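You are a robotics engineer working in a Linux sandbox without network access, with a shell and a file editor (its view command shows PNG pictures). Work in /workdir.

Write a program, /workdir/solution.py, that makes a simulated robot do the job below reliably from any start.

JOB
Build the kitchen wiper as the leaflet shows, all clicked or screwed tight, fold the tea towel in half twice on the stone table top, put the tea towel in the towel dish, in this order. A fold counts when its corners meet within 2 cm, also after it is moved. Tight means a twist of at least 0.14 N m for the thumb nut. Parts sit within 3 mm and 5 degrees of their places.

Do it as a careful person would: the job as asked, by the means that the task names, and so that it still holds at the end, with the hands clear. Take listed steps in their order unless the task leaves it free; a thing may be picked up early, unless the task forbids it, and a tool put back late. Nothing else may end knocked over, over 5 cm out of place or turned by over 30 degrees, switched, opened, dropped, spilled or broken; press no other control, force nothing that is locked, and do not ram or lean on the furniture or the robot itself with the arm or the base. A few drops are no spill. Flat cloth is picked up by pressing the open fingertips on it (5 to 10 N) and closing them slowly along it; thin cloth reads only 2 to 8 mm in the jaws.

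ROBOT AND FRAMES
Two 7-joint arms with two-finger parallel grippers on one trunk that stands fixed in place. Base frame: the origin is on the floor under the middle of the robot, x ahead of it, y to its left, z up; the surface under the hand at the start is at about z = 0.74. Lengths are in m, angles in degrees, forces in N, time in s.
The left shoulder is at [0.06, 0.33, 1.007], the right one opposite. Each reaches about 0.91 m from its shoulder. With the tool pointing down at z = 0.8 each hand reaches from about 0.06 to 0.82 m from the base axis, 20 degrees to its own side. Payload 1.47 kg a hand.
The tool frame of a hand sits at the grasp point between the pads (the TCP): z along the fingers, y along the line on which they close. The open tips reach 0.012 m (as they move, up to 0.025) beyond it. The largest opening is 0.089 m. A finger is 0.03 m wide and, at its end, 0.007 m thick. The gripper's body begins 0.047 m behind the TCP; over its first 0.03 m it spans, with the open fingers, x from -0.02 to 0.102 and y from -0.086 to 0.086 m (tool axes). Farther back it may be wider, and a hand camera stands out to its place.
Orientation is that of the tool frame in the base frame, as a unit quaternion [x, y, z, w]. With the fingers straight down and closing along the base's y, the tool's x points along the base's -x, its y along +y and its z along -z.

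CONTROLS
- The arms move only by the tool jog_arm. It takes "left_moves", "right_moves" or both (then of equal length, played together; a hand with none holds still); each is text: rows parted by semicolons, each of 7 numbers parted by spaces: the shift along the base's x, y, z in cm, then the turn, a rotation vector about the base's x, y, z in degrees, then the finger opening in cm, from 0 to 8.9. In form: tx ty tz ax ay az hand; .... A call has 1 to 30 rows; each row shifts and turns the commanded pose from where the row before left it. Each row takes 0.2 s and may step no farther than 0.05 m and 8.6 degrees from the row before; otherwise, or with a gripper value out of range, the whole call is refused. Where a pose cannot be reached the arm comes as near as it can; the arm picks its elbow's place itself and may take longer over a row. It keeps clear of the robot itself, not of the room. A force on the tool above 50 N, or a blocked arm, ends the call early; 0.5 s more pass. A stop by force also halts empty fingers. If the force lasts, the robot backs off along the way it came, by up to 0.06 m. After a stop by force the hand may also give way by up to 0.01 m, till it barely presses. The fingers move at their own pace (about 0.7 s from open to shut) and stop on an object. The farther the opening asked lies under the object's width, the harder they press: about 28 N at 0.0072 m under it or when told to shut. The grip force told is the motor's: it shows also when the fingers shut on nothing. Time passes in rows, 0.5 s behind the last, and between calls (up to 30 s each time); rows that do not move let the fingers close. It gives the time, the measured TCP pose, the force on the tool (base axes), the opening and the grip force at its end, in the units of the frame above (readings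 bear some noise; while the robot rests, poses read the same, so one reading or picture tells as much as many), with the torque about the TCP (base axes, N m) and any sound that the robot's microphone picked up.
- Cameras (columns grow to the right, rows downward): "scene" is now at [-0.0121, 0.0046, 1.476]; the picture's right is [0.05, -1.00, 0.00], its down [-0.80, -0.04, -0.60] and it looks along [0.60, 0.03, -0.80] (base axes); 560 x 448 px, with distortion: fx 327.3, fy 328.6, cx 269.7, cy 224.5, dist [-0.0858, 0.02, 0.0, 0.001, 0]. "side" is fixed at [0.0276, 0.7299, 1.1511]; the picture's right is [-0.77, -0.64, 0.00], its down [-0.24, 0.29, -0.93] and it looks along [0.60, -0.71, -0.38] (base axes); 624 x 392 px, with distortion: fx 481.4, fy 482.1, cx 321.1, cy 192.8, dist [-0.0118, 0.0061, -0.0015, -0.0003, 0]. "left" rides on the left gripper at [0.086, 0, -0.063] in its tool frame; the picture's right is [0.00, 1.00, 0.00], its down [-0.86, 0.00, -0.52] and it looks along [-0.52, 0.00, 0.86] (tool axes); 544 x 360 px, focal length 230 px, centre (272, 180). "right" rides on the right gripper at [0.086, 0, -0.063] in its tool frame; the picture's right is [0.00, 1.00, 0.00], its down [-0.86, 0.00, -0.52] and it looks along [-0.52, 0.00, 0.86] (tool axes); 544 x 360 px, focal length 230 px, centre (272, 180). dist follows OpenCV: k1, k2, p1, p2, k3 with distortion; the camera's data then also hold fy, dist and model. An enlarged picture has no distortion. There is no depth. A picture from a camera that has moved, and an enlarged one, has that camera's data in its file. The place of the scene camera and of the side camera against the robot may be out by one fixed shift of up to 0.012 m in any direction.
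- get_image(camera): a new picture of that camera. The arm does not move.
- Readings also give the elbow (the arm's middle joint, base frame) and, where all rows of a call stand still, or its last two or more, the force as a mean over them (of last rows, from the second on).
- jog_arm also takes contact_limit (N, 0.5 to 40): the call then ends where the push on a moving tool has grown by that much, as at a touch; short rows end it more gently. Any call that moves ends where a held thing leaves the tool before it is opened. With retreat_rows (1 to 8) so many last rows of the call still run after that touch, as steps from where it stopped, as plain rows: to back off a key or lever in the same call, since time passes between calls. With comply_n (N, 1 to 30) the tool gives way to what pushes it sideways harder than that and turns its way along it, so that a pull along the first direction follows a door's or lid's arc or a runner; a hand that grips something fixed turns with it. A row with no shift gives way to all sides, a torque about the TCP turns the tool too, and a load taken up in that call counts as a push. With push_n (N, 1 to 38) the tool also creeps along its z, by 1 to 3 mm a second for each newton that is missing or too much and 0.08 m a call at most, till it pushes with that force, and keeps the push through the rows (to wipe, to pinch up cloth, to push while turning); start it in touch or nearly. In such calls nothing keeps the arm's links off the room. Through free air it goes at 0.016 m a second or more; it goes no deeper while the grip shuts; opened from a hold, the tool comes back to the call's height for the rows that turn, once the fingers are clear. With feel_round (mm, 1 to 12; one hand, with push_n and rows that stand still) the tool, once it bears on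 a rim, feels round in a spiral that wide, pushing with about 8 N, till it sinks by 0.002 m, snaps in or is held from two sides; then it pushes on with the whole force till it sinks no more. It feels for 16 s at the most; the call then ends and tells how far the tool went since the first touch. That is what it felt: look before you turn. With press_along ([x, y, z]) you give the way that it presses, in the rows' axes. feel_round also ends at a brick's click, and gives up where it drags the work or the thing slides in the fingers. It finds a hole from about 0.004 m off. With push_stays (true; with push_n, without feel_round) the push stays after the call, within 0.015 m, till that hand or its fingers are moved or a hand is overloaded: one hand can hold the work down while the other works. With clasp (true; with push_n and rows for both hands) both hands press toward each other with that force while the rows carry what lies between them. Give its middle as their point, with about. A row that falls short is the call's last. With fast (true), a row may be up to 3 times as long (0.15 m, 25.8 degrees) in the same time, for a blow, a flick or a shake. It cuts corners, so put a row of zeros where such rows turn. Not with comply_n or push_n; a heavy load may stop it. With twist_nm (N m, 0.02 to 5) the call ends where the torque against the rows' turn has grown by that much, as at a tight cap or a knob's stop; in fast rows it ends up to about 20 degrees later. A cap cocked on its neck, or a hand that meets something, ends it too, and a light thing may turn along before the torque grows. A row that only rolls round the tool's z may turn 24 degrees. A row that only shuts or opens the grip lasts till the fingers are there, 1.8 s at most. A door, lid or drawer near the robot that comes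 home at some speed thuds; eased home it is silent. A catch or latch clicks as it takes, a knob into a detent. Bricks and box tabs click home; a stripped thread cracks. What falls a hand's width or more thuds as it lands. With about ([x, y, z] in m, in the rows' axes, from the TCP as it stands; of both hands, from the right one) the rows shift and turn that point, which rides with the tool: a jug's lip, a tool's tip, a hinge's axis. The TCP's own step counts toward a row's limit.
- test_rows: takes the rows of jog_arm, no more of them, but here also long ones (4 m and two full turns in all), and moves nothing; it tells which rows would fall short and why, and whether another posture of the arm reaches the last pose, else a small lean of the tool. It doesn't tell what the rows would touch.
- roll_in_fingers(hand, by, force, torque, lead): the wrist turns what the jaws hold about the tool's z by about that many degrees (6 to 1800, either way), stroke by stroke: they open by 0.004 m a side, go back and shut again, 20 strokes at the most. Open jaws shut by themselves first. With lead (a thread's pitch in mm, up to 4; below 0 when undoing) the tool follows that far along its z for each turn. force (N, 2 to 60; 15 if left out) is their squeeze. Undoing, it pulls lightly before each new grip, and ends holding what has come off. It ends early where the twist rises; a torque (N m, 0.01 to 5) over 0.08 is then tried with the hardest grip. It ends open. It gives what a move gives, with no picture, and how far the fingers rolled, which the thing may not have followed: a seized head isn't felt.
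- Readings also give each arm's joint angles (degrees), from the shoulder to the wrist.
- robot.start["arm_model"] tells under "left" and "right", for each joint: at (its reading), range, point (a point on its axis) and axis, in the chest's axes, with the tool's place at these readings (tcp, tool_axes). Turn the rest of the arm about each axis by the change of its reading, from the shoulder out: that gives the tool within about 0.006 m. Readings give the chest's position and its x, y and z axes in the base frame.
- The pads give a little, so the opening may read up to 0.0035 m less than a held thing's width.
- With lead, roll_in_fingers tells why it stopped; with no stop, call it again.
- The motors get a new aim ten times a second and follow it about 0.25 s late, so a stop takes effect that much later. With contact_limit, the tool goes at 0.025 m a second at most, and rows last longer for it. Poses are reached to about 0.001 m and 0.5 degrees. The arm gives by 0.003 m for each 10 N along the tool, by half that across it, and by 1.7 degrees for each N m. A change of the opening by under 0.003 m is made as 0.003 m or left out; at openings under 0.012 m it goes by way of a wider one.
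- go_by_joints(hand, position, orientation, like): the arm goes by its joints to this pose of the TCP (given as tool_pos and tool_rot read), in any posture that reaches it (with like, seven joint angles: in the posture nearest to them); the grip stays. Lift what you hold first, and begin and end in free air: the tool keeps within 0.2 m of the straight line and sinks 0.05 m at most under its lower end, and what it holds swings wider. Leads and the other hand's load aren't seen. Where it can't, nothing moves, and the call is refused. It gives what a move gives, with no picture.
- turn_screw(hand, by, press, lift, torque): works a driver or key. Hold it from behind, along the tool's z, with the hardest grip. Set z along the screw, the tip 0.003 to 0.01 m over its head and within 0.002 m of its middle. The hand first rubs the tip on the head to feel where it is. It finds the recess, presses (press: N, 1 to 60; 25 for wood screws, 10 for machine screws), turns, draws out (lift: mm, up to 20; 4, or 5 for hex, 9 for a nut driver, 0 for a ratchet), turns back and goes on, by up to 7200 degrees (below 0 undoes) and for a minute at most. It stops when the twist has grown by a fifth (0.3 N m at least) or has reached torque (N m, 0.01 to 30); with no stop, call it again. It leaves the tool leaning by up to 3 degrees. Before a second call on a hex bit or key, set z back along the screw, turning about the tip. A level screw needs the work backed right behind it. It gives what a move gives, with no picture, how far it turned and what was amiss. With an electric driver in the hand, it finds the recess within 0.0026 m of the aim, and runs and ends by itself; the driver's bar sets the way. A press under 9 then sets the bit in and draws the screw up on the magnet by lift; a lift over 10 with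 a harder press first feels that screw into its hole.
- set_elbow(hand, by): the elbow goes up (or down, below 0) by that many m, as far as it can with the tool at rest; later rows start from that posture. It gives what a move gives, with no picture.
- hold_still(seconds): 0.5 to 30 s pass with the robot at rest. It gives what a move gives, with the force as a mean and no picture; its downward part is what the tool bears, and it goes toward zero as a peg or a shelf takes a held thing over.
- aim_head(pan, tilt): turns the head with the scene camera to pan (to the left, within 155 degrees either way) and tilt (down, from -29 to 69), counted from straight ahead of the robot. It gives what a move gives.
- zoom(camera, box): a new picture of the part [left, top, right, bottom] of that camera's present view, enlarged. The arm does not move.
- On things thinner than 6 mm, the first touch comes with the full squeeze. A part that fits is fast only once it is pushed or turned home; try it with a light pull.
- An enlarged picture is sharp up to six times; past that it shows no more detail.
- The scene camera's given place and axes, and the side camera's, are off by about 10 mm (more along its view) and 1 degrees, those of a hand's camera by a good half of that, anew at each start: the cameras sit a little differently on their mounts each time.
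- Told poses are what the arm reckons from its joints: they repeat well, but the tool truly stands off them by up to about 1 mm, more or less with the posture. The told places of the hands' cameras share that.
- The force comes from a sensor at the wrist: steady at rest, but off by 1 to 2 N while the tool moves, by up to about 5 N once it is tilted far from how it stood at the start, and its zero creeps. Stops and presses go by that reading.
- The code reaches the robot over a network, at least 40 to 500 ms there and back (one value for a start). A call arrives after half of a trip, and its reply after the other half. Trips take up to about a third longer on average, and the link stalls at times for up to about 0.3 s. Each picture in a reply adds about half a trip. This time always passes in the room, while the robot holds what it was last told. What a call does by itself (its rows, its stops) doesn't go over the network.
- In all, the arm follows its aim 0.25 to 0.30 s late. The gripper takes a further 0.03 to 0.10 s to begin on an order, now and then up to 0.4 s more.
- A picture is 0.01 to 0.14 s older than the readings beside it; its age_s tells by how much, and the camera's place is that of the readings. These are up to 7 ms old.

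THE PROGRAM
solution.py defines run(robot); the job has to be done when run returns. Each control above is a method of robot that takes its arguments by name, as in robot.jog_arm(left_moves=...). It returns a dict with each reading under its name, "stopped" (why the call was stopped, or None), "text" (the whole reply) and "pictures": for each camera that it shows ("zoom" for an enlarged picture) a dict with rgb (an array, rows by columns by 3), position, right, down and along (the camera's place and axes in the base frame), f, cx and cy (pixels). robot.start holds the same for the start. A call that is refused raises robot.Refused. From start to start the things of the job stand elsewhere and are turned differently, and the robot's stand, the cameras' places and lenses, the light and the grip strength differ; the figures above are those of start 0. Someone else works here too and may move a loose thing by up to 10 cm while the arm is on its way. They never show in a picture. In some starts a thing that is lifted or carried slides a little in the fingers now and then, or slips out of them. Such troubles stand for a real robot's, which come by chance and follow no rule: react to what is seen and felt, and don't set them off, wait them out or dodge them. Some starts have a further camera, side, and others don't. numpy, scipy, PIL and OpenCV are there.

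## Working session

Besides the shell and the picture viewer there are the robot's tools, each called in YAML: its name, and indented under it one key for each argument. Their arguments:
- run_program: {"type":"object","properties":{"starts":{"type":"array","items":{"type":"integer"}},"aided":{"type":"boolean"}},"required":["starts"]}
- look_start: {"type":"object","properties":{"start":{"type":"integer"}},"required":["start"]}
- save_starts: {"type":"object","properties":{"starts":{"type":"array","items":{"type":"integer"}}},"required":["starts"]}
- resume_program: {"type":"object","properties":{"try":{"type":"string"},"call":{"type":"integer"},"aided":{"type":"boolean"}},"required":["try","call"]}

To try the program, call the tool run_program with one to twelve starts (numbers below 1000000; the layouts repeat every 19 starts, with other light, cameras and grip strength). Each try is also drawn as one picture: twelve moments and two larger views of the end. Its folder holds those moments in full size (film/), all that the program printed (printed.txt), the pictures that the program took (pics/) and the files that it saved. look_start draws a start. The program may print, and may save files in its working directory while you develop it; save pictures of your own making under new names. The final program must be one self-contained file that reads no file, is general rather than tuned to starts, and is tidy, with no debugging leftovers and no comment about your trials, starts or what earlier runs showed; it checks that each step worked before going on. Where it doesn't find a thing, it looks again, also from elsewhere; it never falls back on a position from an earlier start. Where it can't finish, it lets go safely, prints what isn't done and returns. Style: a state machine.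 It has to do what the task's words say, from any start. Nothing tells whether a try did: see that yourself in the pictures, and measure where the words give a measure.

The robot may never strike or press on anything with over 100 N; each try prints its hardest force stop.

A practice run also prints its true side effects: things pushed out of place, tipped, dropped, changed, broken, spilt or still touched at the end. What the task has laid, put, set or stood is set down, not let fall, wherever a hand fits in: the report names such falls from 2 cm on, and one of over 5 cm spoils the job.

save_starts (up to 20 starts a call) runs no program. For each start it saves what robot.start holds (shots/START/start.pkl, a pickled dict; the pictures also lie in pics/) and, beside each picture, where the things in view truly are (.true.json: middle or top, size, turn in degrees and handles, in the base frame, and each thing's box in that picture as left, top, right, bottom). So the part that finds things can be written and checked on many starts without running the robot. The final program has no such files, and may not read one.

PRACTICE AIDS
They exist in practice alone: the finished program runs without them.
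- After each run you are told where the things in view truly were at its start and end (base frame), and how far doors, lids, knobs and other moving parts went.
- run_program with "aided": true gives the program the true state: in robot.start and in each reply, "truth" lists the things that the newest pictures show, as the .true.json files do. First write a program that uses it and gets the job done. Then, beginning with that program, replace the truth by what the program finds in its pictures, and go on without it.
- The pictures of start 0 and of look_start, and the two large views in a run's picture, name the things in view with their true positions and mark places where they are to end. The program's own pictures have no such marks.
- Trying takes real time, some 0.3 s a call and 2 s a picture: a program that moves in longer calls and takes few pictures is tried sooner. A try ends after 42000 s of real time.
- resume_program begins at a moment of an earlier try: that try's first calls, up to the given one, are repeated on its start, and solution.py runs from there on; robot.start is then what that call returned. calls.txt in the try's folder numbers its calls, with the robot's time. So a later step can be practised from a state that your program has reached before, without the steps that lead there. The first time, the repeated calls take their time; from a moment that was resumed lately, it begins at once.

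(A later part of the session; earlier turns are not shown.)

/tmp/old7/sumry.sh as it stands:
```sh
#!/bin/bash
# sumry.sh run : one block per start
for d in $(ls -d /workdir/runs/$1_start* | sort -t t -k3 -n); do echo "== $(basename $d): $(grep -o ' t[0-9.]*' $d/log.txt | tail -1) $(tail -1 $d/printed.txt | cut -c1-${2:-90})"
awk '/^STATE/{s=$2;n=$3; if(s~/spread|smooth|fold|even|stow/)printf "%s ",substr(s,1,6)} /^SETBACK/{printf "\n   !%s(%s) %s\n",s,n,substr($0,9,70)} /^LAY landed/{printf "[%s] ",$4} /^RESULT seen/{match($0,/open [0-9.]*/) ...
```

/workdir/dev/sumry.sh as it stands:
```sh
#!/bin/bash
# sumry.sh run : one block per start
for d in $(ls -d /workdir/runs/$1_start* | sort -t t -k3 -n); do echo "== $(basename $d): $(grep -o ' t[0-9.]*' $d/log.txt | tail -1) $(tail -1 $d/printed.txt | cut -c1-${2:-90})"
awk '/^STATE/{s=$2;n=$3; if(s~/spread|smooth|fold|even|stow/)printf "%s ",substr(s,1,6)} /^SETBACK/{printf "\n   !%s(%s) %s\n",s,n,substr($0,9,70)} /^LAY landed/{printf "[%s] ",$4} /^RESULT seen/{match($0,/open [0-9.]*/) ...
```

run_program:
  starts: [39,40,42,43,45,46,47,48,51,52,55,56]
  aided: true

```text
start 39: the program ran to its end; ended at 1536 s after 996 calls; force stops 0; side effects: none; picture: runs/068_start39/film.png
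truly, at the start (base frame, m): wiper head middle [0.579, 0.058, 0.757], turned -89.0 degrees; rubber strip middle [0.491, 0.081, 0.746], turned -91.0 degrees; clamp bar middle [0.764, 0.085, 0.744], turned 93.0 degrees; wiper handle middle [0.609, 0.285, 0.754], turned -90.0 degrees; black button middle [0.568, 0.351, 0.745], turned 80.0 degrees; black button middle [0.687, 0.19, 0.745], turned -49.0 degrees; black button middle [0.67, 0.437, 0.745], turned 49.0 degrees; black button middle [0.529, 0.427, 0.745], turned -136.0 degrees; thumb nut middle [0.712, -0.081, 0.746], turned -93.0 degrees; thumb nut middle [0.577, 0.416, 0.746], turned -127.0 degrees; grip pad middle [0.761, 0.407, 0.745], turned -36.0 degrees; grip pad middle [0.67, 0.031, 0.745], turned -132.0 degrees; hanging eyelet middle [0.652, 0.11, 0.749], turned -34.0 degrees; tea towel middle [0.695, -0.185, 0.755], its own corners [[0.647, -0.084, 0.741], [0.615, -0.155, 0.741], [0.759, -0.336, 0.741], [0.816, -0.157, 0.741]], 41% lying open; stone table top top [0.79, -0.05, 0.74], turned -90.0 degrees; towel dish top [0.683, -0.497, 0.744], turned -88.0 degrees
truly, at the end (base frame, m): wiper head middle [0.589, 0.55, 0.757], turned 178.0 degrees; rubber strip middle [0.589, 0.554, 0.753], turned 178.0 degrees; clamp bar middle [0.589, 0.55, 0.755], turned -2.0 degrees; wiper handle middle [0.589, 0.456, 0.755], turned 180.0 degrees; black button middle [0.521, 0.552, 0.765], turned -42.0 degrees; black button middle [0.657, 0.548, 0.765], turned -150.0 degrees; black button middle [0.482, 0.553, 0.765], turned -83.0 degrees; black button middle [0.697, 0.547, 0.765], turned 102.0 degrees; thumb nut middle [0.565, 0.551, 0.77], turned -84.0 degrees; thumb nut middle [0.613, 0.55, 0.77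], turned -146.0 degrees; grip pad middle [0.589, 0.412, 0.769], turned -56.0 degrees; grip pad middle [0.589, 0.448, 0.769], turned 148.0 degrees; hanging eyelet middle [0.589, 0.364, 0.756], turned -56.0 degrees; tea towel middle [0.681, -0.497, 0.748], its own corners [[0.593, -0.44, 0.747], [0.596, -0.439, 0.745], [0.592, -0.445, 0.747], [0.589, -0.45, 0.747]], 27% lying open; stone table top top [0.79, -0.05, 0.74], turned -90.0 degrees; towel dish top [0.683, -0.497, 0.744], turned -88.0 degrees
Setback in SPREAD_TOWEL: the left hand lost the towel.
The wiper is built, and the folded tea towel lies in its dish.

start 40: the program ran to its end; ended at 1217 s after 834 calls; force stops 0; side effects: none; picture: runs/068_start40/film.png
truly, at the start (base frame, m): wiper head middle [0.484, 0.056, 0.757], turned 83.0 degrees; rubber strip middle [0.411, 0.1, 0.746], turned -90.0 degrees; clamp bar middle [0.644, 0.097, 0.744], turned 95.0 degrees; wiper handle middle [0.502, 0.311, 0.754], turned -68.0 degrees; black button middle [0.343, 0.094, 0.745], turned 74.0 degrees; black button middle [0.417, 0.409, 0.745], turned -90.0 degrees; black button middle [0.667, 0.332, 0.745], turned 48.0 degrees; black button middle [0.608, 0.424, 0.745], turned 166.0 degrees; thumb nut middle [0.6, 0.47, 0.746], turned -180.0 degrees; thumb nut middle [0.352, 0.207, 0.746], turned -111.0 degrees; grip pad middle [0.655, 0.256, 0.745], turned -149.0 degrees; grip pad middle [0.577, 0.009, 0.745], turned 168.0 degrees; hanging eyelet middle [0.563, 0.517, 0.749], turned -21.0 degrees; tea towel middle [0.595, -0.185, 0.755], its own corners [[0.547, -0.084, 0.741], [0.515, -0.155, 0.741], [0.659, -0.336, 0.741], [0.716, -0.157, 0.741]], 41% lying open; stone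 table top top [0.69, -0.05, 0.74], turned -90.0 degrees; towel dish top [0.607, -0.492, 0.744], turned -104.0 degrees
truly, at the end (base frame, m): wiper head middle [0.472, 0.384, 0.757], turned -180.0 degrees; rubber strip middle [0.473, 0.381, 0.753], turned 0.0 degrees; clamp bar middle [0.473, 0.385, 0.755], turned -180.0 degrees; wiper handle middle [0.473, 0.478, 0.755], turned 0.0 degrees; black button middle [0.404, 0.384, 0.765], turned -174.0 degrees; black button middle [0.364, 0.384, 0.765], turned -22.0 degrees; black button middle [0.54, 0.384, 0.765], turned 110.0 degrees; black button middle [0.58, 0.384, 0.765], turned -146.0 degrees; thumb nut middle [0.496, 0.384, 0.77], turned -172.0 degrees; thumb nut middle [0.448, 0.384, 0.77], turned -27.0 degrees; grip pad middle [0.473, 0.522, 0.769], turned -81.0 degrees; grip pad middle [0.473, 0.486, 0.769], turned -86.0 degrees; hanging eyelet middle [0.474, 0.57, 0.756], turned 15.0 degrees; tea towel middle [0.603, -0.488, 0.748], its own corners [[0.529, -0.415, 0.75], [0.522, -0.422, 0.75], [0.526, -0.416, 0.747], [0.528, -0.417, 0.745]], 27% lying open; stone table top top [0.69, -0.05, 0.74], turned -90.0 degrees; towel dish top [0.607, -0.492, 0.744], turned -104.0 degrees
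Setback in TAKE_PART: the fingers missed the grip pad.
Setback in SPREAD_TOWEL: the left hand did not pinch up the towel.
The wiper is built, and the folded tea towel lies in its dish.

start 42: the program ran to its end; ended at 1337 s after 779 calls; force stops 0; side effects: none; picture: runs/068_start42/film.png
truly, at the start (base frame, m): wiper head middle [0.558, 0.114, 0.757], turned -83.0 degrees; rubber strip middle [0.426, 0.118, 0.746], turned -89.0 degrees; clamp bar middle [0.715, 0.242, 0.744], turned 83.0 degrees; wiper handle middle [0.553, 0.381, 0.754], turned -79.0 degrees; black button middle [0.572, 0.474, 0.745], turned 122.0 degrees; black button middle [0.578, 0.556, 0.745], turned 140.0 degrees; black button middle [0.473, 0.282, 0.745], turned -49.0 degrees; black button middle [0.816, 0.242, 0.745], turned 91.0 degrees; thumb nut middle [0.778, 0.163, 0.746], turned 134.0 degrees; thumb nut middle [0.641, 0.157, 0.746], turned -105.0 degrees; grip pad middle [0.721, 0.058, 0.745], turned 46.0 degrees; grip pad middle [0.641, -0.015, 0.745], turned 100.0 degrees; hanging eyelet middle [0.532, 0.555, 0.749], turned 177.0 degrees; tea towel middle [0.654, -0.125, 0.755], its own corners [[0.601, -0.039, 0.741], [0.57, -0.086, 0.741], [0.709, -0.267, 0.741], [0.703, -0.142, 0.759]], 38% lying open; stone table top top [0.74, 0.0, 0.74], turned -90.0 degrees; towel dish top [0.697, -0.456, 0.744], turned -106.0 degrees
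truly, at the end (base frame, m): wiper head middle [0.602, 0.505, 0.757], turned -121.0 degrees; rubber strip middle [0.606, 0.502, 0.753], turned 59.0 degrees; clamp bar middle [0.602, 0.504, 0.755], turned 59.0 degrees; wiper handle middle [0.52, 0.552, 0.755], turned 60.0 degrees; black button middle [0.637, 0.563, 0.765], turned 131.0 degrees; black button middle [0.546, 0.412, 0.765], turned 128.0 degrees; black button middle [0.567, 0.446, 0.765], turned -19.0 degrees; black button middle [0.658, 0.597, 0.765], turned 131.0 degrees; thumb nut middle [0.614, 0.525, 0.77], turned 168.0 degrees; thumb nut middle [0.589, 0.484, 0.77], turned -68.0 degrees; grip pad middle [0.513, 0.556, 0.769], turned 97.0 degrees; grip pad middle [0.482, 0.574, 0.769], turned 161.0 degrees; hanging eyelet middle [0.44, 0.598, 0.756], turned -176.0 degrees; tea towel middle [0.698, -0.454, 0.748], its own corners [[0.621, -0.383, 0.746], [0.626, -0.384, 0.745], [0.622, -0.383, 0.75], [0.617, -0.391, 0.748]], 27% lying open; stone table top top [0.74, 0.0, 0.74], turned -90.0 degrees; towel dish top [0.697, -0.456, 0.744], turned -106.0 degrees
The wiper is built, and the folded tea towel lies in its dish.

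start 43: the program ran to its end; ended at 1399 s after 697 calls; force stops 0; side effects: none; picture: runs/068_start43/film.png
truly, at the start (base frame, m): wiper head middle [0.446, 0.073, 0.757], turned -94.0 degrees; rubber strip middle [0.345, -0.047, 0.746], turned -75.0 degrees; clamp bar middle [0.598, 0.036, 0.744], turned -81.0 degrees; wiper handle middle [0.428, 0.288, 0.754], turned -88.0 degrees; black button middle [0.367, 0.421, 0.745], turned -46.0 degrees; black button middle [0.341, 0.124, 0.745], turned -37.0 degrees; black button middle [0.694, 0.105, 0.745], turned -165.0 degrees; black button middle [0.59, 0.402, 0.745], turned 100.0 degrees; thumb nut middle [0.66, 0.146, 0.746], turned -90.0 degrees; thumb nut middle [0.637, 0.356, 0.746], turned -6.0 degrees; grip pad middle [0.51, 0.056, 0.745], turned 51.0 degrees; grip pad middle [0.68, 0.033, 0.745], turned -161.0 degrees; hanging eyelet middle [0.55, 0.412, 0.749], turned 122.0 degrees; tea towel middle [0.612, -0.17, 0.754], its own corners [[0.564, -0.081, 0.741], [0.553, -0.192, 0.744], [0.633, -0.351, 0.741], [0.732, -0.162, 0.741]], 42% lying open; stone table top top [0.64, -0.05, 0.74], turned -90.0 degrees; towel dish top [0.6, -0.483, 0.744], turned -89.0 degrees
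truly, at the end (base frame, m): wiper head middle [0.426, 0.385, 0.757], turned -1.0 degrees; rubber strip middle [0.426, 0.381, 0.753], turned 0.0 degrees; clamp bar middle [0.426, 0.386, 0.755], turned -1.0 degrees; wiper handle middle [0.427, 0.479, 0.755], turned 0.0 degrees; black button middle [0.318, 0.386, 0.765], turned 14.0 degrees; black button middle [0.358, 0.386, 0.765], turned 80.0 degrees; black button middle [0.494, 0.385, 0.765], turned -145.0 degrees; black button middle [0.534, 0.384, 0.765], turned 178.0 degrees; thumb nut middle [0.402, 0.386, 0.77], turned -7.0 degrees; thumb nut middle [0.45, 0.385, 0.77], turned 47.0 degrees; grip pad middle [0.427, 0.487, 0.769], turned 141.0 degrees; grip pad middle [0.427, 0.523, 0.769], turned -12.0 degrees; hanging eyelet middle [0.427, 0.571, 0.756], turned -177.0 degrees; tea towel middle [0.598, -0.481, 0.748], its own corners [[0.513, -0.421, 0.751], [0.51, -0.425, 0.75], [0.513, -0.42, 0.747], [0.516, -0.421, 0.745]], 26% lying open; stone table top top [0.64, -0.05, 0.74], turned -90.0 degrees; towel dish top [0.6, -0.483, 0.744], turned -89.0 degrees
The wiper is built, and the folded tea towel lies in its dish.

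start 45: the program ran to its end; ended at 1621 s after 964 calls; force stops 0; side effects: none; picture: runs/068_start45/film.png
truly, at the start (base frame, m): wiper head middle [0.52, -0.029, 0.757], turned -94.0 degrees; rubber strip middle [0.443, -0.21, 0.746], turned -87.0 degrees; clamp bar middle [0.647, -0.012, 0.744], turned 82.0 degrees; wiper handle middle [0.562, 0.199, 0.754], turned -71.0 degrees; black button middle [0.751, 0.202, 0.745], turned 143.0 degrees; black button middle [0.7, 0.334, 0.745], turned -82.0 degrees; black button middle [0.74, 0.166, 0.745], turned 11.0 degrees; black button middle [0.35, 0.061, 0.745], turned 160.0 degrees; thumb nut middle [0.395, 0.18, 0.746], turned -156.0 degrees; thumb nut middle [0.725, 0.29, 0.746], turned 53.0 degrees; grip pad middle [0.412, 0.096, 0.745], turned 39.0 degrees; grip pad middle [0.745, -0.141, 0.745], turned -175.0 degrees; hanging eyelet middle [0.73, 0.051, 0.749], turned -124.0 degrees; tea towel middle [0.595, -0.285, 0.755], its own corners [[0.547, -0.184, 0.741], [0.515, -0.255, 0.741], [0.659, -0.436, 0.741], [0.716, -0.257, 0.741]], 41% lying open; stone table top top [0.69, -0.15, 0.74], turned -90.0 degrees; towel dish top [0.607, -0.598, 0.744], turned -81.0 degrees
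truly, at the end (base frame, m): wiper head middle [0.551, 0.371, 0.757], turned -90.0 degrees; rubber strip middle [0.547, 0.372, 0.753], turned -90.0 degrees; clamp bar middle [0.551, 0.371, 0.755], turned 90.0 degrees; wiper handle middle [0.644, 0.371, 0.755], turned -90.0 degrees; black button middle [0.551, 0.479, 0.765], turned -148.0 degrees; black button middle [0.551, 0.303, 0.765], turned -93.0 degrees; black button middle [0.551, 0.263, 0.765], turned -51.0 degrees; black button middle [0.551, 0.439, 0.765], turned -149.0 degrees; thumb nut middle [0.551, 0.395, 0.77], turned -62.0 degrees; thumb nut middle [0.551, 0.347, 0.77], turned 59.0 degrees; grip pad middle [0.652, 0.371, 0.769], turned 69.0 degrees; grip pad middle [0.688, 0.371, 0.769], turned -146.0 degrees; hanging eyelet middle [0.737, 0.371, 0.756], turned -107.0 degrees; tea towel middle [0.577, -0.086, 0.75], its own corners [[0.419, -0.217, 0.742], [0.648, -0.173, 0.741], [0.717, 0.05, 0.741], [0.633, -0.085, 0.741]], 45% lying open; stone table top top [0.69, -0.15, 0.74], turned -90.0 degrees; towel dish top [0.607, -0.598, 0.744], turned -81.0 degrees
TMAX
Not done: the first fold, the second fold, putting the tea towel in its dish.

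start 46: the program ran to its end; ended at 1099 s after 763 calls; force stops 0; side effects: towel dish is still touched; picture: runs/068_start46/film.png
truly, at the start (base frame, m): wiper head middle [0.48, 0.143, 0.757], turned -89.0 degrees; rubber strip middle [0.402, 0.177, 0.746], turned -92.0 degrees; clamp bar middle [0.687, 0.152, 0.744], turned 92.0 degrees; wiper handle middle [0.51, 0.399, 0.754], turned -84.0 degrees; black button middle [0.683, 0.49, 0.745], turned -168.0 degrees; black button middle [0.574, 0.176, 0.745], turned 87.0 degrees; black button middle [0.567, 0.588, 0.745], turned -33.0 degrees; black button middle [0.737, 0.389, 0.745], turned 56.0 degrees; thumb nut middle [0.63, 0.481, 0.746], turned 169.0 degrees; thumb nut middle [0.779, 0.116, 0.746], turned -171.0 degrees; grip pad middle [0.737, 0.434, 0.745], turned 96.0 degrees; grip pad middle [0.613, 0.042, 0.745], turned -41.0 degrees; hanging eyelet middle [0.687, 0.37, 0.749], turned -77.0 degrees; tea towel middle [0.595, -0.085, 0.755], its own corners [[0.547, 0.016, 0.741], [0.515, -0.055, 0.741], [0.659, -0.236, 0.741], [0.716, -0.056, 0.741]], 41% lying open; stone table top top [0.69, 0.05, 0.74], turned -90.0 degrees; towel dish top [0.633, -0.375, 0.744], turned -99.0 degrees
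truly, at the end (base frame, m): wiper head middle [0.474, 0.491, 0.757], turned -31.0 degrees; rubber strip middle [0.473, 0.487, 0.753], turned -30.0 degrees; clamp bar middle [0.474, 0.49, 0.755], turned 149.0 degrees; wiper handle middle [0.522, 0.571, 0.755], turned -30.0 degrees; black button middle [0.381, 0.546, 0.765], turned -129.0 degrees; black button middle [0.416, 0.525, 0.765], turned 145.0 degrees; black button middle [0.567, 0.436, 0.765], turned -34.0 degrees; black button middle [0.533, 0.456, 0.765], turned 55.0 degrees; thumb nut middle [0.454, 0.503, 0.77], turned -167.0 degrees; thumb nut middle [0.495, 0.479, 0.77], turned -140.0 degrees; grip pad middle [0.544, 0.609, 0.769], turned 86.0 degrees; grip pad middle [0.526, 0.578, 0.769], turned 19.0 degrees; hanging eyelet middle [0.568, 0.651, 0.756], turned -39.0 degrees; tea towel middle [0.667, -0.317, 1.02], its own corners [[0.729, -0.402, 1.015], [0.758, -0.364, 1.01], [0.754, -0.372, 1.007], [0.753, -0.37, 1.005]], 28% lying open; stone table top top [0.69, 0.05, 0.74], turned -90.0 degrees; towel dish top [0.704, -0.312, 1.01], turned 88.0 degrees
Setback in EVEN_OUT_TOWEL: the fingers met something on their way to the towel.
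Setback in EVEN_OUT_TOWEL: the fingers met something on their way to the towel.
Setback in FIND_DISH: the towel dish was not found.
Setback in FIND_DISH: the towel dish was not found.
Setback in FIND_DISH: the towel dish was not found.
Setback in FIND_DISH: the towel dish was not found.
Setback in FIND_DISH: the towel dish was not found.
Setback in FIND_DISH: the towel dish was not found.
Not done: putting the tea towel in its dish.

start 47: the program ran to its end; ended at 1615 s after 1055 calls; force stops 0; side effects: none; picture: runs/068_start47/film.png
truly, at the start (base frame, m): wiper head middle [0.526, -0.05, 0.757], turned -93.0 degrees; rubber strip middle [0.461, 0.0, 0.746], turned -90.0 degrees; clamp bar middle [0.763, -0.115, 0.744], turned 22.0 degrees; wiper handle middle [0.519, 0.289, 0.754], turned 19.0 degrees; black button middle [0.421, 0.147, 0.745], turned 153.0 degrees; black button middle [0.415, 0.192, 0.745], turned 102.0 degrees; black button middle [0.601, -0.056, 0.745], turned 106.0 degrees; black button middle [0.637, 0.082, 0.745], turned -97.0 degrees; thumb nut middle [0.741, 0.029, 0.746], turned 137.0 degrees; thumb nut middle [0.398, 0.056, 0.746], turned -14.0 degrees; grip pad middle [0.701, 0.248, 0.745], turned 154.0 degrees; grip pad middle [0.641, -0.011, 0.745], turned 147.0 degrees; hanging eyelet middle [0.761, 0.23, 0.749], turned 116.0 degrees; tea towel middle [0.645, -0.285, 0.755], its own corners [[0.597, -0.184, 0.741], [0.565, -0.255, 0.741], [0.709, -0.436, 0.741], [0.766, -0.256, 0.741]], 41% lying open; stone table top top [0.74, -0.15, 0.74], turned -90.0 degrees; towel dish top [0.63, -0.602, 0.744], turned -74.0 degrees
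truly, at the end (base frame, m): wiper head middle [0.539, 0.37, 0.757], turned -91.0 degrees; rubber strip middle [0.535, 0.371, 0.753], turned -91.0 degrees; clamp bar middle [0.539, 0.37, 0.755], turned 89.0 degrees; wiper handle middle [0.633, 0.37, 0.755], turned -90.0 degrees; black button middle [0.538, 0.302, 0.765], turned 151.0 degrees; black button middle [0.541, 0.438, 0.765], turned 110.0 degrees; black button middle [0.537, 0.262, 0.765], turned 142.0 degrees; black button middle [0.542, 0.478, 0.765], turned -78.0 degrees; thumb nut middle [0.539, 0.346, 0.77], turned 121.0 degrees; thumb nut middle [0.54, 0.394, 0.77], turned 7.0 degrees; grip pad middle [0.641, 0.37, 0.769], turned 134.0 degrees; grip pad middle [0.677, 0.37, 0.769], turned 147.0 degrees; hanging eyelet middle [0.725, 0.369, 0.756], turned 47.0 degrees; tea towel middle [0.662, -0.593, 0.749], its own corners [[0.562, -0.559, 0.747], [0.565, -0.557, 0.746], [0.61, -0.511, 0.767], [0.561, -0.567, 0.754]], 30% lying open; stone table top top [0.74, -0.15, 0.74], turned -90.0 degrees; towel dish top [0.63, -0.602, 0.744], turned -74.0 degrees
Setback in TAKE_PART: the fingers missed the black button.
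Setback in SPREAD_TOWEL: no hand can get at the tea towel.
Setback in SPREAD_TOWEL: no hand can get at the tea towel.
Setback in SPREAD_TOWEL: no hand can get at the tea towel.
Setback in SPREAD_TOWEL: no hand can get at the tea towel.
Setback in SPREAD_TOWEL: no hand can get at the tea towel.
Setback in SPREAD_TOWEL: no hand can get at the tea towel.
Setback in SPREAD_TOWEL: no hand can get at the tea towel.
Setback in SPREAD_TOWEL: no hand can get at the tea towel.
Setback in SPREAD_TOWEL: no hand can get at the tea towel.
Setback in SPREAD_TOWEL: no hand can get at the tea towel.
Setback in SPREAD_TOWEL: no hand can get at the tea towel.
Setback in SPREAD_TOWEL: no hand can get at the tea towel.
Setback in SPREAD_TOWEL: no hand can get at the tea towel.
Setback in SPREAD_TOWEL: no hand can get at the tea towel.
Setback in SPREAD_TOWEL: no hand can get at the tea towel.
Setback in SPREAD_TOWEL: no hand can get at the tea towel.
TMAX
Not done: the first fold, the second fold, putting the tea towel in its dish.

start 48: the program ran to its end; ended at 1412 s after 788 calls; force stops 0; side effects: none; picture: runs/068_start48/film.png
truly, at the start (base frame, m): wiper head middle [0.513, 0.099, 0.757], turned -86.0 degrees; rubber strip middle [0.376, 0.106, 0.746], turned -89.0 degrees; clamp bar middle [0.668, 0.029, 0.744], turned -108.0 degrees; wiper handle middle [0.509, 0.285, 0.754], turned -90.0 degrees; black button middle [0.52, 0.471, 0.745], turned 99.0 degrees; black button middle [0.583, 0.459, 0.745], turned 0.0 degrees; black button middle [0.445, 0.032, 0.745], turned -175.0 degrees; black button middle [0.51, 0.407, 0.745], turned 103.0 degrees; thumb nut middle [0.668, 0.264, 0.746], turned -76.0 degrees; thumb nut middle [0.651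, 0.314, 0.746], turned -127.0 degrees; grip pad middle [0.582, 0.124, 0.745], turned 150.0 degrees; grip pad middle [0.571, 0.046, 0.745], turned -111.0 degrees; hanging eyelet middle [0.599, 0.179, 0.749], turned 153.0 degrees; tea towel middle [0.607, -0.177, 0.757], its own corners [[0.568, -0.083, 0.741], [0.537, -0.146, 0.744], [0.67, -0.309, 0.741], [0.725, -0.161, 0.741]], 33% lying open; stone table top top [0.69, -0.05, 0.74], turned -90.0 degrees; towel dish top [0.664, -0.504, 0.744], turned -104.0 degrees
truly, at the end (base frame, m): wiper head middle [0.579, 0.386, 0.757], turned -180.0 degrees; rubber strip middle [0.579, 0.382, 0.753], turned 0.0 degrees; clamp bar middle [0.579, 0.386, 0.755], turned -180.0 degrees; wiper handle middle [0.58, 0.479, 0.755], turned 0.0 degrees; black button middle [0.687, 0.387, 0.765], turned -21.0 degrees; black button middle [0.471, 0.386, 0.765], turned -140.0 degrees; black button middle [0.511, 0.386, 0.765], turned 96.0 degrees; black button middle [0.647, 0.387, 0.765], turned -16.0 degrees; thumb nut middle [0.555, 0.386, 0.77], turned -99.0 degrees; thumb nut middle [0.603, 0.386, 0.77], turned -160.0 degrees; grip pad middle [0.58, 0.488, 0.769], turned 151.0 degrees; grip pad middle [0.58, 0.524, 0.769], turned -100.0 degrees; hanging eyelet middle [0.58, 0.572, 0.756], turned 128.0 degrees; tea towel middle [0.665, -0.502, 0.748], its own corners [[0.588, -0.437, 0.751], [0.582, -0.441, 0.753], [0.588, -0.43, 0.747], [0.591, -0.431, 0.745]], 27% lying open; stone table top top [0.69, -0.05, 0.74], turned -90.0 degrees; towel dish top [0.664, -0.504, 0.744], turned -104.0 degrees
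The wiper is built, and the folded tea towel lies in its dish.

start 51: the program ran to its end; ended at 1391 s after 795 calls; force stops 0; side effects: none; picture: runs/068_start51/film.png
truly, at the start (base frame, m): wiper head middle [0.536, 0.095, 0.757], turned -95.0 degrees; rubber strip middle [0.454, 0.058, 0.746], turned -91.0 degrees; clamp bar middle [0.7, 0.147, 0.744], turned -168.0 degrees; wiper handle middle [0.557, 0.32, 0.754], turned -83.0 degrees; black button middle [0.418, 0.393, 0.745], turned 112.0 degrees; black button middle [0.73, 0.373, 0.745], turned -111.0 degrees; black button middle [0.416, 0.357, 0.745], turned -175.0 degrees; black button middle [0.621, 0.501, 0.745], turned 100.0 degrees; thumb nut middle [0.573, 0.426, 0.746], turned 149.0 degrees; thumb nut middle [0.737, 0.291, 0.746], turned 125.0 degrees; grip pad middle [0.412, 0.311, 0.745], turned 80.0 degrees; grip pad middle [0.816, 0.255, 0.745], turned 139.0 degrees; hanging eyelet middle [0.638, 0.042, 0.749], turned -109.0 degrees; tea towel middle [0.63, -0.157, 0.754], its own corners [[0.586, -0.056, 0.741], [0.545, -0.115, 0.741], [0.702, -0.298, 0.741], [0.687, -0.162, 0.767]], 40% lying open; stone table top top [0.74, -0.05, 0.74], turned -90.0 degrees; towel dish top [0.592, -0.456, 0.744], turned -92.0 degrees
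truly, at the end (base frame, m): wiper head middle [0.675, 0.386, 0.757], turned 180.0 degrees; rubber strip middle [0.675, 0.381, 0.753], turned 0.0 degrees; clamp bar middle [0.675, 0.386, 0.755], turned 0.0 degrees; wiper handle middle [0.675, 0.479, 0.755], turned 0.0 degrees; black button middle [0.743, 0.385, 0.765], turned 2.0 degrees; black button middle [0.567, 0.386, 0.765], turned 128.0 degrees; black button middle [0.607, 0.386, 0.765], turned 95.0 degrees; black button middle [0.783, 0.385, 0.765], turned -10.0 degrees; thumb nut middle [0.699, 0.385, 0.77], turned 109.0 degrees; thumb nut middle [0.651, 0.386, 0.77], turned 102.0 degrees; grip pad middle [0.675, 0.487, 0.769], turned 51.0 degrees; grip pad middle [0.676, 0.523, 0.769], turned 119.0 degrees; hanging eyelet middle [0.676, 0.572, 0.756], turned -96.0 degrees; tea towel middle [0.591, -0.452, 0.748], its own corners [[0.51, -0.384, 0.746], [0.515, -0.385, 0.745], [0.512, -0.385, 0.751], [0.507, -0.389, 0.751]], 27% lying open; stone table top top [0.74, -0.05, 0.74], turned -90.0 degrees; towel dish top [0.592, -0.456, 0.744], turned -92.0 degrees
The wiper is built, and the folded tea towel lies in its dish.

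start 52: the program ran to its end; ended at 1277 s after 870 calls; force stops 0; side effects: none; picture: runs/068_start52/film.png
truly, at the start (base frame, m): wiper head middle [0.782, 0.277, 0.757], turned -88.0 degrees; rubber strip middle [0.465, 0.025, 0.746], turned 105.0 degrees; clamp bar middle [0.723, 0.192, 0.744], turned -90.0 degrees; wiper handle middle [0.591, 0.414, 0.754], turned -81.0 degrees; black button middle [0.625, 0.271, 0.745], turned 41.0 degrees; black button middle [0.422, 0.289, 0.745], turned 121.0 degrees; black button middle [0.679, 0.501, 0.745], turned -62.0 degrees; black button middle [0.666, 0.099, 0.745], turned -141.0 degrees; thumb nut middle [0.569, 0.546, 0.746], turned 12.0 degrees; thumb nut middle [0.63, 0.199, 0.746], turned -63.0 degrees; grip pad middle [0.525, 0.201, 0.745], turned -157.0 degrees; grip pad middle [0.575, 0.278, 0.745], turned -162.0 degrees; hanging eyelet middle [0.51, 0.271, 0.749], turned -108.0 degrees; tea towel middle [0.645, -0.085, 0.755], its own corners [[0.597, 0.016, 0.741], [0.565, -0.055, 0.741], [0.709, -0.236, 0.741], [0.766, -0.057, 0.741]], 41% lying open; stone table top top [0.74, 0.05, 0.74], turned -90.0 degrees; towel dish top [0.616, -0.408, 0.744], turned -95.0 degrees
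truly, at the end (base frame, m): wiper head middle [0.495, 0.52, 0.757], turned -60.0 degrees; rubber strip middle [0.491, 0.517, 0.753], turned -59.0 degrees; clamp bar middle [0.494, 0.519, 0.755], turned -60.0 degrees; wiper handle middle [0.575, 0.566, 0.755], turned -60.0 degrees; black button middle [0.529, 0.461, 0.765], turned 82.0 degrees; black button middle [0.46, 0.578, 0.765], turned -118.0 degrees; black button middle [0.44, 0.613, 0.765], turned -21.0 degrees; black button middle [0.549, 0.427, 0.765], turned -91.0 degrees; thumb nut middle [0.482, 0.54, 0.77], turned 25.0 degrees; thumb nut middle [0.507, 0.499, 0.77], turned -28.0 degrees; grip pad middle [0.613, 0.588, 0.769], turned -117.0 degrees; grip pad middle [0.582, 0.571, 0.769], turned -132.0 degrees; hanging eyelet middle [0.655, 0.612, 0.756], turned -70.0 degrees; tea towel middle [0.528, -0.099, 0.744], its own corners [[0.439, -0.045, 0.742], [0.442, -0.043, 0.741], [0.44, -0.042, 0.747], [0.439, -0.046, 0.745]], 26% lying open; stone table top top [0.74, 0.05, 0.74], turned -90.0 degrees; towel dish top [0.616, -0.408, 0.744], turned -95.0 degrees
Setback in FIND_DISH: the right hand did not get where it was sent.
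Setback in FIND_DISH: the right hand did not get where it was sent.
Setback in FIND_DISH: the right hand did not get where it was sent.
Setback in FIND_DISH: the right hand did not get where it was sent.
Setback in FIND_DISH: the right hand did not get where it was sent.
Setback in FIND_DISH: the right hand did not get where it was sent.
Setback in FIND_DISH: the right hand did not get where it was sent.
Not done: putting the tea towel in its dish.

start 55: the program ran to its end; ended at 1299 s after 808 calls; force stops 0; side effects: none; picture: runs/068_start55/film.png
truly, at the start (base frame, m): wiper head middle [0.533, 0.084, 0.757], turned -95.0 degrees; rubber strip middle [0.441, 0.094, 0.746], turned -89.0 degrees; clamp bar middle [0.703, 0.062, 0.744], turned -114.0 degrees; wiper handle middle [0.553, 0.305, 0.754], turned -82.0 degrees; black button middle [0.712, 0.372, 0.745], turned -157.0 degrees; black button middle [0.762, 0.218, 0.745], turned 35.0 degrees; black button middle [0.821, 0.209, 0.745], turned 80.0 degrees; black button middle [0.826, 0.156, 0.745], turned 148.0 degrees; thumb nut middle [0.822, 0.274, 0.746], turned -89.0 degrees; thumb nut middle [0.413, 0.293, 0.746], turned 79.0 degrees; grip pad middle [0.398, 0.244, 0.745], turned -171.0 degrees; grip pad middle [0.864, -0.004, 0.745], turned 90.0 degrees; hanging eyelet middle [0.718, 0.208, 0.749], turned -105.0 degrees; tea towel middle [0.623, -0.177, 0.756], its own corners [[0.587, -0.095, 0.741], [0.547, -0.157, 0.755], [0.71, -0.285, 0.741], [0.751, -0.141, 0.741]], 36% lying open; stone table top top [0.74, -0.05, 0.74], turned -90.0 degrees; towel dish top [0.659, -0.486, 0.744], turned -77.0 degrees
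truly, at the end (base frame, m): wiper head middle [0.522, 0.386, 0.757], turned 0.0 degrees; rubber strip middle [0.521, 0.382, 0.753], turned 0.0 degrees; clamp bar middle [0.522, 0.386, 0.755], turned 1.0 degrees; wiper handle middle [0.523, 0.479, 0.755], turned 0.0 degrees; black button middle [0.59, 0.386, 0.765], turned -97.0 degrees; black button middle [0.454, 0.385, 0.765], turned 125.0 degrees; black button middle [0.63, 0.386, 0.765], turned 150.0 degrees; black button middle [0.414, 0.385, 0.765], turned -111.0 degrees; thumb nut middle [0.546, 0.386, 0.77], turned -26.0 degrees; thumb nut middle [0.498, 0.385, 0.77], turned 155.0 degrees; grip pad middle [0.523, 0.487, 0.769], turned -31.0 degrees; grip pad middle [0.523, 0.523, 0.769], turned 179.0 degrees; hanging eyelet middle [0.524, 0.571, 0.756], turned -9.0 degrees; tea towel middle [0.656, -0.487, 0.748], its own corners [[0.564, -0.44, 0.752], [0.562, -0.442, 0.752], [0.564, -0.439, 0.747], [0.567, -0.44, 0.745]], 27% lying open; stone table top top [0.74, -0.05, 0.74], turned -90.0 degrees; towel dish top [0.659, -0.486, 0.744], turned -77.0 degrees
Setback in TAKE_PART: the fingers missed the hanging eyelet.
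The wiper is built, and the folded tea towel lies in its dish.

start 56: the program ran to its end; ended at 1568 s after 932 calls; force stops 0; side effects: none; picture: runs/068_start56/film.png
truly, at the start (base frame, m): wiper head middle [0.462, 0.137, 0.757], turned -94.0 degrees; rubber strip middle [0.362, 0.084, 0.746], turned -98.0 degrees; clamp bar middle [0.626, 0.127, 0.744], turned -95.0 degrees; wiper handle middle [0.365, 0.358, 0.754], turned 83.0 degrees; black button middle [0.534, 0.505, 0.745], turned -64.0 degrees; black button middle [0.322, 0.524, 0.745], turned -104.0 degrees; black button middle [0.703, 0.374, 0.745], turned -15.0 degrees; black button middle [0.705, 0.239, 0.745], turned -72.0 degrees; thumb nut middle [0.45, 0.553, 0.746], turned -97.0 degrees; thumb nut middle [0.445, 0.444, 0.746], turned 38.0 degrees; grip pad middle [0.376, 0.277, 0.745], turned -169.0 degrees; grip pad middle [0.69, 0.176, 0.745], turned -177.0 degrees; hanging eyelet middle [0.7, 0.306, 0.749], turned -42.0 degrees; tea towel middle [0.559, -0.119, 0.754], its own corners [[0.511, -0.022, 0.741], [0.471, -0.084, 0.741], [0.634, -0.244, 0.742], [0.639, -0.157, 0.769]], 41% lying open; stone table top top [0.64, 0.0, 0.74], turned -90.0 degrees; towel dish top [0.569, -0.433, 0.744], turned -93.0 degrees
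truly, at the end (base frame, m): wiper head middle [0.518, 0.475, 0.757], turned -45.0 degrees; rubber strip middle [0.515, 0.472, 0.753], turned -44.0 degrees; clamp bar middle [0.519, 0.474, 0.755], turned -45.0 degrees; wiper handle middle [0.584, 0.541, 0.755], turned -45.0 degrees; black button middle [0.441, 0.55, 0.765], turned -48.0 degrees; black button middle [0.595, 0.399, 0.765], turned -129.0 degrees; black button middle [0.567, 0.427, 0.765], turned -34.0 degrees; black button middle [0.47, 0.522, 0.765], turned -97.0 degrees; thumb nut middle [0.535, 0.458, 0.77], turned -120.0 degrees; thumb nut middle [0.501, 0.491, 0.77], turned 62.0 degrees; grip pad middle [0.615, 0.572, 0.769], turned -133.0 degrees; grip pad middle [0.59, 0.547, 0.769], turned 178.0 degrees; hanging eyelet middle [0.649, 0.606, 0.756], turned -60.0 degrees; tea towel middle [0.491, -0.15, 0.742], its own corners [[0.666, -0.286, 0.742], [0.659, -0.046, 0.741], [0.321, -0.021, 0.741], [0.31, -0.27, 0.741]], 100% lying open; stone table top top [0.64, 0.0, 0.74], turned -90.0 degrees; towel dish top [0.569, -0.433, 0.744], turned -93.0 degrees
Setback in TAKE_PART: the fingers missed the hanging eyelet.
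Setback in SPREAD_TOWEL: the left hand lost the towel.
TMAX
Not done: the first fold, the second fold, putting the tea towel in its dish.
```

```bash
cd /workdir/dev; ./sumry.sh 068 | uniq | cut -c1-220 | grep -v "no hand can get" | head -70; grep VARIANT ../runs/068*/log.txt | sed 's/.*start//; s/\/log.txt:VARIANT//' | tr '\n' ';'; python3 hauls.py 068 | cut -c1-150
```

```text
== 068_start39:  t The wiper is built, and the folded tea towel lies in its dish.
.42 spread .46 spread .53 spread 
   !spread_towel(12) the left hand lost the towel
.32 spread .40 spread .49 spread .55 spread .52 spread .55 spread .68 spread .67 spread .63 spread .68 spread .70 spread .00 smooth .00 smooth fold_l .51 fold_c [8] .24 stow_t [13] .25 
== 068_start40:  t The wiper is built, and the folded tea towel lies in its dish.
   !take_part(9) the fingers missed the grip pad
.40 spread .46 spread 
   !spread_towel(12) the left hand did not pinch up the towel
.46 spread .54 spread .00 smooth .00 smooth .00 smooth fold_l .50 fold_c [8] .26 stow_t [10] .26 
== 068_start42:  t The wiper is built, and the folded tea towel lies in its dish.
.38 spread .66 spread .77 spread .77 smooth .72 spread .76 spread .00 smooth fold_l .51 fold_c [8] .24 stow_t [12] .25 
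== 068_start43:  t The wiper is built, and the folded tea towel lies in its dish.
.42 spread .51 spread .93 smooth .99 smooth fold_l .50 fold_c [7] .25 stow_t [9] .26 
== 068_start45:  t Not done: the first fold, the second fold, putting the tea towel in its dish.
.40 spread .46 spread .51 spread .91 smooth .95 smooth .94 smooth .92 smooth .92 smooth .92 spread .96 spread .99 smooth .99 smooth fold_l .50 fold_c [11] .26 stow_t [35] .27 spread .36 spread .37 spread .43 spread 
== 068_start46:  t Not done: putting the tea towel in its dish.
.40 spread .46 spread .97 smooth .99 smooth fold_l .50 fold_c [19] .26 stow_t [51] .28 even_o 
   !even_out_towel(12) the fingers met something on their way to the towel
.28 even_o 
   !even_out_towel(12) the fingers met something on their way to the towel
   !find_dish(12) the towel dish was not found
== 068_start47:  t Not done: the first fold, the second fold, putting the tea towel in its dish.
   !take_part(5) the fingers missed the black button
.40 spread .46 spread .55 spread .98 smooth .98 smooth .99 smooth fold_l .50 fold_c [13] .25 even_o [14] .24 stow_t [79] .28 spread 
.29 spread 
.28 spread 
.29 spread 
.28 spread 
.28 spread 
.28 spread 
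.28 spread 
.28 spread 
.28 spread 
.28 spread 
.28 spread 
.28 spread 
.29 spread 
.29 spread 
.28 spread 
.28 spread 
== 068_start48:  t The wiper is built, and the folded tea towel lies in its dish.
.33 spread .39 spread .50 spread .89 smooth .90 spread .95 smooth .97 smooth .98 smooth fold_l .50 fold_c [9] .25 stow_t [16] .26 
== 068_start51:  t The wiper is built, and the folded tea towel lies in its dish.
.39 spread .50 spread .90 spread .91 smooth .97 spread .97 spread .99 smooth .99 smooth .99 smooth fold_l .50 fold_c [10] .24 stow_t [11] .24 
== 068_start52:  t Not done: putting the tea towel in its dish.
.40 spread .45 spread .83 spread .85 spread .97 smooth .97 smooth .97 spread .96 spread .91 smooth .98 smooth .99 smooth fold_l .50 fold_c [6] 
   !find_dish(12) the right hand did not get where it was sent
== 068_start55:  t The wiper is built, and the folded tea towel lies in its dish.
   !take_part(11) the fingers missed the hanging eyelet
.36 spread .40 spread .51 spread .89 smooth .89 spread .85 spread .00 smooth fold_l .50 fold_c [8] .26 stow_t [9] .26 
== 068_start56:  t Not done: the first fold, the second fold, putting the tea towel in its dish.
   !take_part(11) the fingers missed the hanging eyelet
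.41 spread .72 spread .77 spread .99 spread 
   !spread_towel(12) the left hand lost the towel
.28 spread .85 spread .92 smooth .95 spread .00 spread .93 smooth .93 spread .96 spread .99 spread .99 smooth .00 smooth 
39 13;40 13;42 28;43 28;45 28;46 13;47 13;48 28;51 13;52 28;55 28;56 13;068:39:8  [289, 309] 0.55->0.52 l c0 lean 0 23                   2-> 23 | r c3 lean 8 60/32               68->124
068:39:15 [317, 311] 0.70->1.00 l c2 lean 1 23                   2->  3 | r c1 lean 0 23                   2->  1
068:40:5  [221, 227] 0.54->1.00 l c3 lean 0 23                   1->  5 | r c2 lean 0 12                   3->  1
068:42:3  [170, 190] 0.66->0.77 l c3 lean 1 69/60/39            72-> 49 | r c2 lean 1 23/21                2->  1
068:42:7  [322, 313] 0.76->1.00 l c2 lean 0 23                   1->  1 | r c1 lean 0 23                   1->  2
068:43:3  [199, 200] 0.51->0.93 l c3 lean 2 56/20                2->  1 | r c2 lean 0 20                   1->  0
068:45:4  [201, 199] 0.51->0.91 l c3 lean 1 47/25                2->  1 | r c2 lean 0 40/25                2-> 15
068:45:11 [315, 305] 0.96->0.99 l c0 lean 0 25                   3->  3 | r c3 lean 0 25                   3->  1
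068:46:3  [216, 223] 0.46->0.97 l c3 lean 2 23                   1->  2 | r c2 lean 0 21                   2->  8
068:47:4  [222, 229] 0.55->0.98 l c3 lean 0 49/41/19             1->  1 | r c2 lean 1 16                   2->  2
068:48:4  [170, 164] 0.50->0.89 l c3 lean 0 21                   1->  3 | r c2 lean 0 27                  21-> 26
068:48:6  [324, 321] 0.90->0.95 l c0 lean 0 40/32/23             2->  5 | r c3 lean14 44/32/23             3->  3
068:51:3  [221, 220] 0.50->0.90 l c3 lean 0 24                   2-> 16 | r c2 lean 0 15                   2->  3
068:51:7  [314, 309] 0.97->0.99 l c2 lean 0 35/33/24             2->  2 | r c1 lean 0 24                   2->  2
068:52:3  [204, 199] 0.45->0.83 l c3 lean14 0/118/22             2-> 68 | r c2 lean 0 22                   0->  1
068:52:9  [316, 308] 0.96->0.91 l c2 lean 0 22                   3->  3 | r c1 lean 0 22                   2->  2
068:55:4  [203, 199] 0.51->0.89 l c3 lean 0 26/19                1->  1 | r c2 lean 0 26                   2-> 49
068:55:7  [322, 320] 0.85->1.00 l c0 lean 0 26                   2->  1 | r c3 lean 0 26                   1->  1
068:56:2  [231, 228] 0.41->0.72 l c0 lean 0 76/30               15-> 27 | r c3 lean 2 61/57/27            69-> 76
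068:56:4  [319, 288] 0.77->0.99 l c2 lean 0 23                   1->  2 | r c1 lean14 23                   3-> 17
068:56:6  [185, 226] 0.28->0.85 l c3 lean 0 65/27               83-> 47 | r c2 lean 0 27                   3->  1
068:56:9  [320, 314] 0.95->1.00 l c2 lean 0 23                   3->  1 | r c1 lean 0 23                   3-> 15
068:56:10 [229, 224] 1.00->0.93 l c3 lean 0 27/23                3->  2 | r c2 lean14 19/23                1-> 34
068:56:12 [287, 284] 0.93->0.96 l c2 lean 7 23                  32-> 36 | r c1 lean 0 23                   2-> 15
```

```bash
cd /workdir/runs; awk '/^STATE fold_crosswise/{f=1} f' 068_start52/log.txt | grep -v -e zoom -e get_image | sed -n 14,36p | cut -c1-330
```

```text
841 t1236.8 jog_ r 1  [ 0.4716 -0.0002  0.805 ] y-179.8 l12.1 F [0.1 1.6 1.1] Tz -0.04 g 0.0496 0.0 J1/41 
842 t1237.8 jog_ r 2  [0.5242 0.0002 0.7944] y-179.9 l0.5 F [0.2 1.3 0.8] Tz 0.01 g 0.0496 0.1 J-0/42 
843 t1239.4 jog_ r 5 {'contact_limit': 5} [ 0.5245 -0.0008  0.7697] y180.0 l0.4 F [0.  1.6 0.5] Tz 0.02 g 0.0496 0.1 J1/40 
844 t1240.6 jog_ r 1  [ 0.5247 -0.0011  0.7698] y-180.0 l0.3 F [-0.2  1.4  0.7] Tz 0.02 g 0.0048 28.0 J1/40 
845 t1247.3 jog_ r 30  [ 0.3692 -0.0959  0.9952] y-95.0 l28.1 F [0.  1.4 0.2] Tz 0.06 g 0.0048 28.1 J-49/82 
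846 t1248.1 jog_ r 1  [ 0.3606 -0.1002  0.9949] y-90.3 l29.7 F [-0.1  0.9  0.5] Tz 0.02 g 0.0048 27.9 J-48/83 
847 t1249.7 jog_ r 5  [ 0.3608 -0.1005  0.9948] y-90.1 l29.7 F [-0.3  1.3  0.3] Tz 0.06 g 0.0048 28.0 J-48/82 
LAY hang max 18 ahead [ -5.   0. -15. -18.] side [51. 54. 59. 50.] z [62. 68. 74. 67.] 0.0048 [0.616, -0.408]
849 t1253.0 jog_ r 9  [ 0.3621 -0.1007  0.8007] y-90.1 l29.7 F [0.2 1.5 0.3] Tz 0.07 g 0.0048 28.5 J-28/60 
850 t1258.5 jog_ r 21  [ 0.5989 -0.1009  0.8001] y-90.2 l29.8 F [0.1 1.3 0.5] Tz 0.05 g 0.0048 27.4 J3/41 
LAY hauled max 7 ahead [-151. -148. -151. -151.] side [57. 58. 59. 55.] z [2. 1. 7. 5.] 0.0048 [0.616, -0.408]
852 t1260.1 jog_ r 2 {'contact_limit': 4} [ 0.6099 -0.1009  0.7797] y-90.1 l27.0 F [0.1 2.1 0.6] Tz 0.1 g 0.0048 28.0 J2/40 
LAY landed max 6 ahead [-160. -157. -159. -160.] side [55. 57. 58. 53.] z [2. 1. 7. 5.] 0.0048 [0.616, -0.408]
854 t1261.2 jog_ r 1  [ 0.6097 -0.1007  0.7801] y-90.1 l27.0 F [0.3 1.2 0.7] Tz 0.08 g 0.0166 0.0 J2/40 
855 t1262.6 jog_ r 4  [ 0.626  -0.1012  0.8107] y-90.1 l27.0 F [0.2 1.7 0.1] Tz 0.13 g 0.0166 0.1 J9/38 
856 t1264.5 jog_ r 4  [ 0.6239 -0.1021  0.8403] y-90.3 l26.9 F [-0.1  1.5  0.2] Tz 0.11 g 0.0166 0.1 J15/18 
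CHECKPOINT 856 find_dish
STATE find_dish 12 
857 t1266.2 jog_ r 30  [ 0.6235 -0.1439  0.8619] y-107.4 l24.9 F [-0.1  0.8  1. ] Tz 0.06 g 0.0884 0.1 J16/9 right hand out of reach, approached as far as the arm can: row 5 (row 5: joint 4 at its end (1 is at the shoulder); short by 0.01 m and 4.0 degrees)
858 t1267.0 jog_ r 24  [ 0.6261 -0.1512  0.8661] y-110.8 l24.6 F [0.1 1.2 0.1] Tz 0.09 g 0.0884 0.2 J15/9 right hand out of reach, approached as far as the arm can: row 1 (row 1: joint 4 at its end (1 is at the shoulder); short by 0.01 m and 3.0 degrees)
SETBACK the right hand did not get where it was sent
CHECKPOINT 858 recover
STATE recover 12 
```

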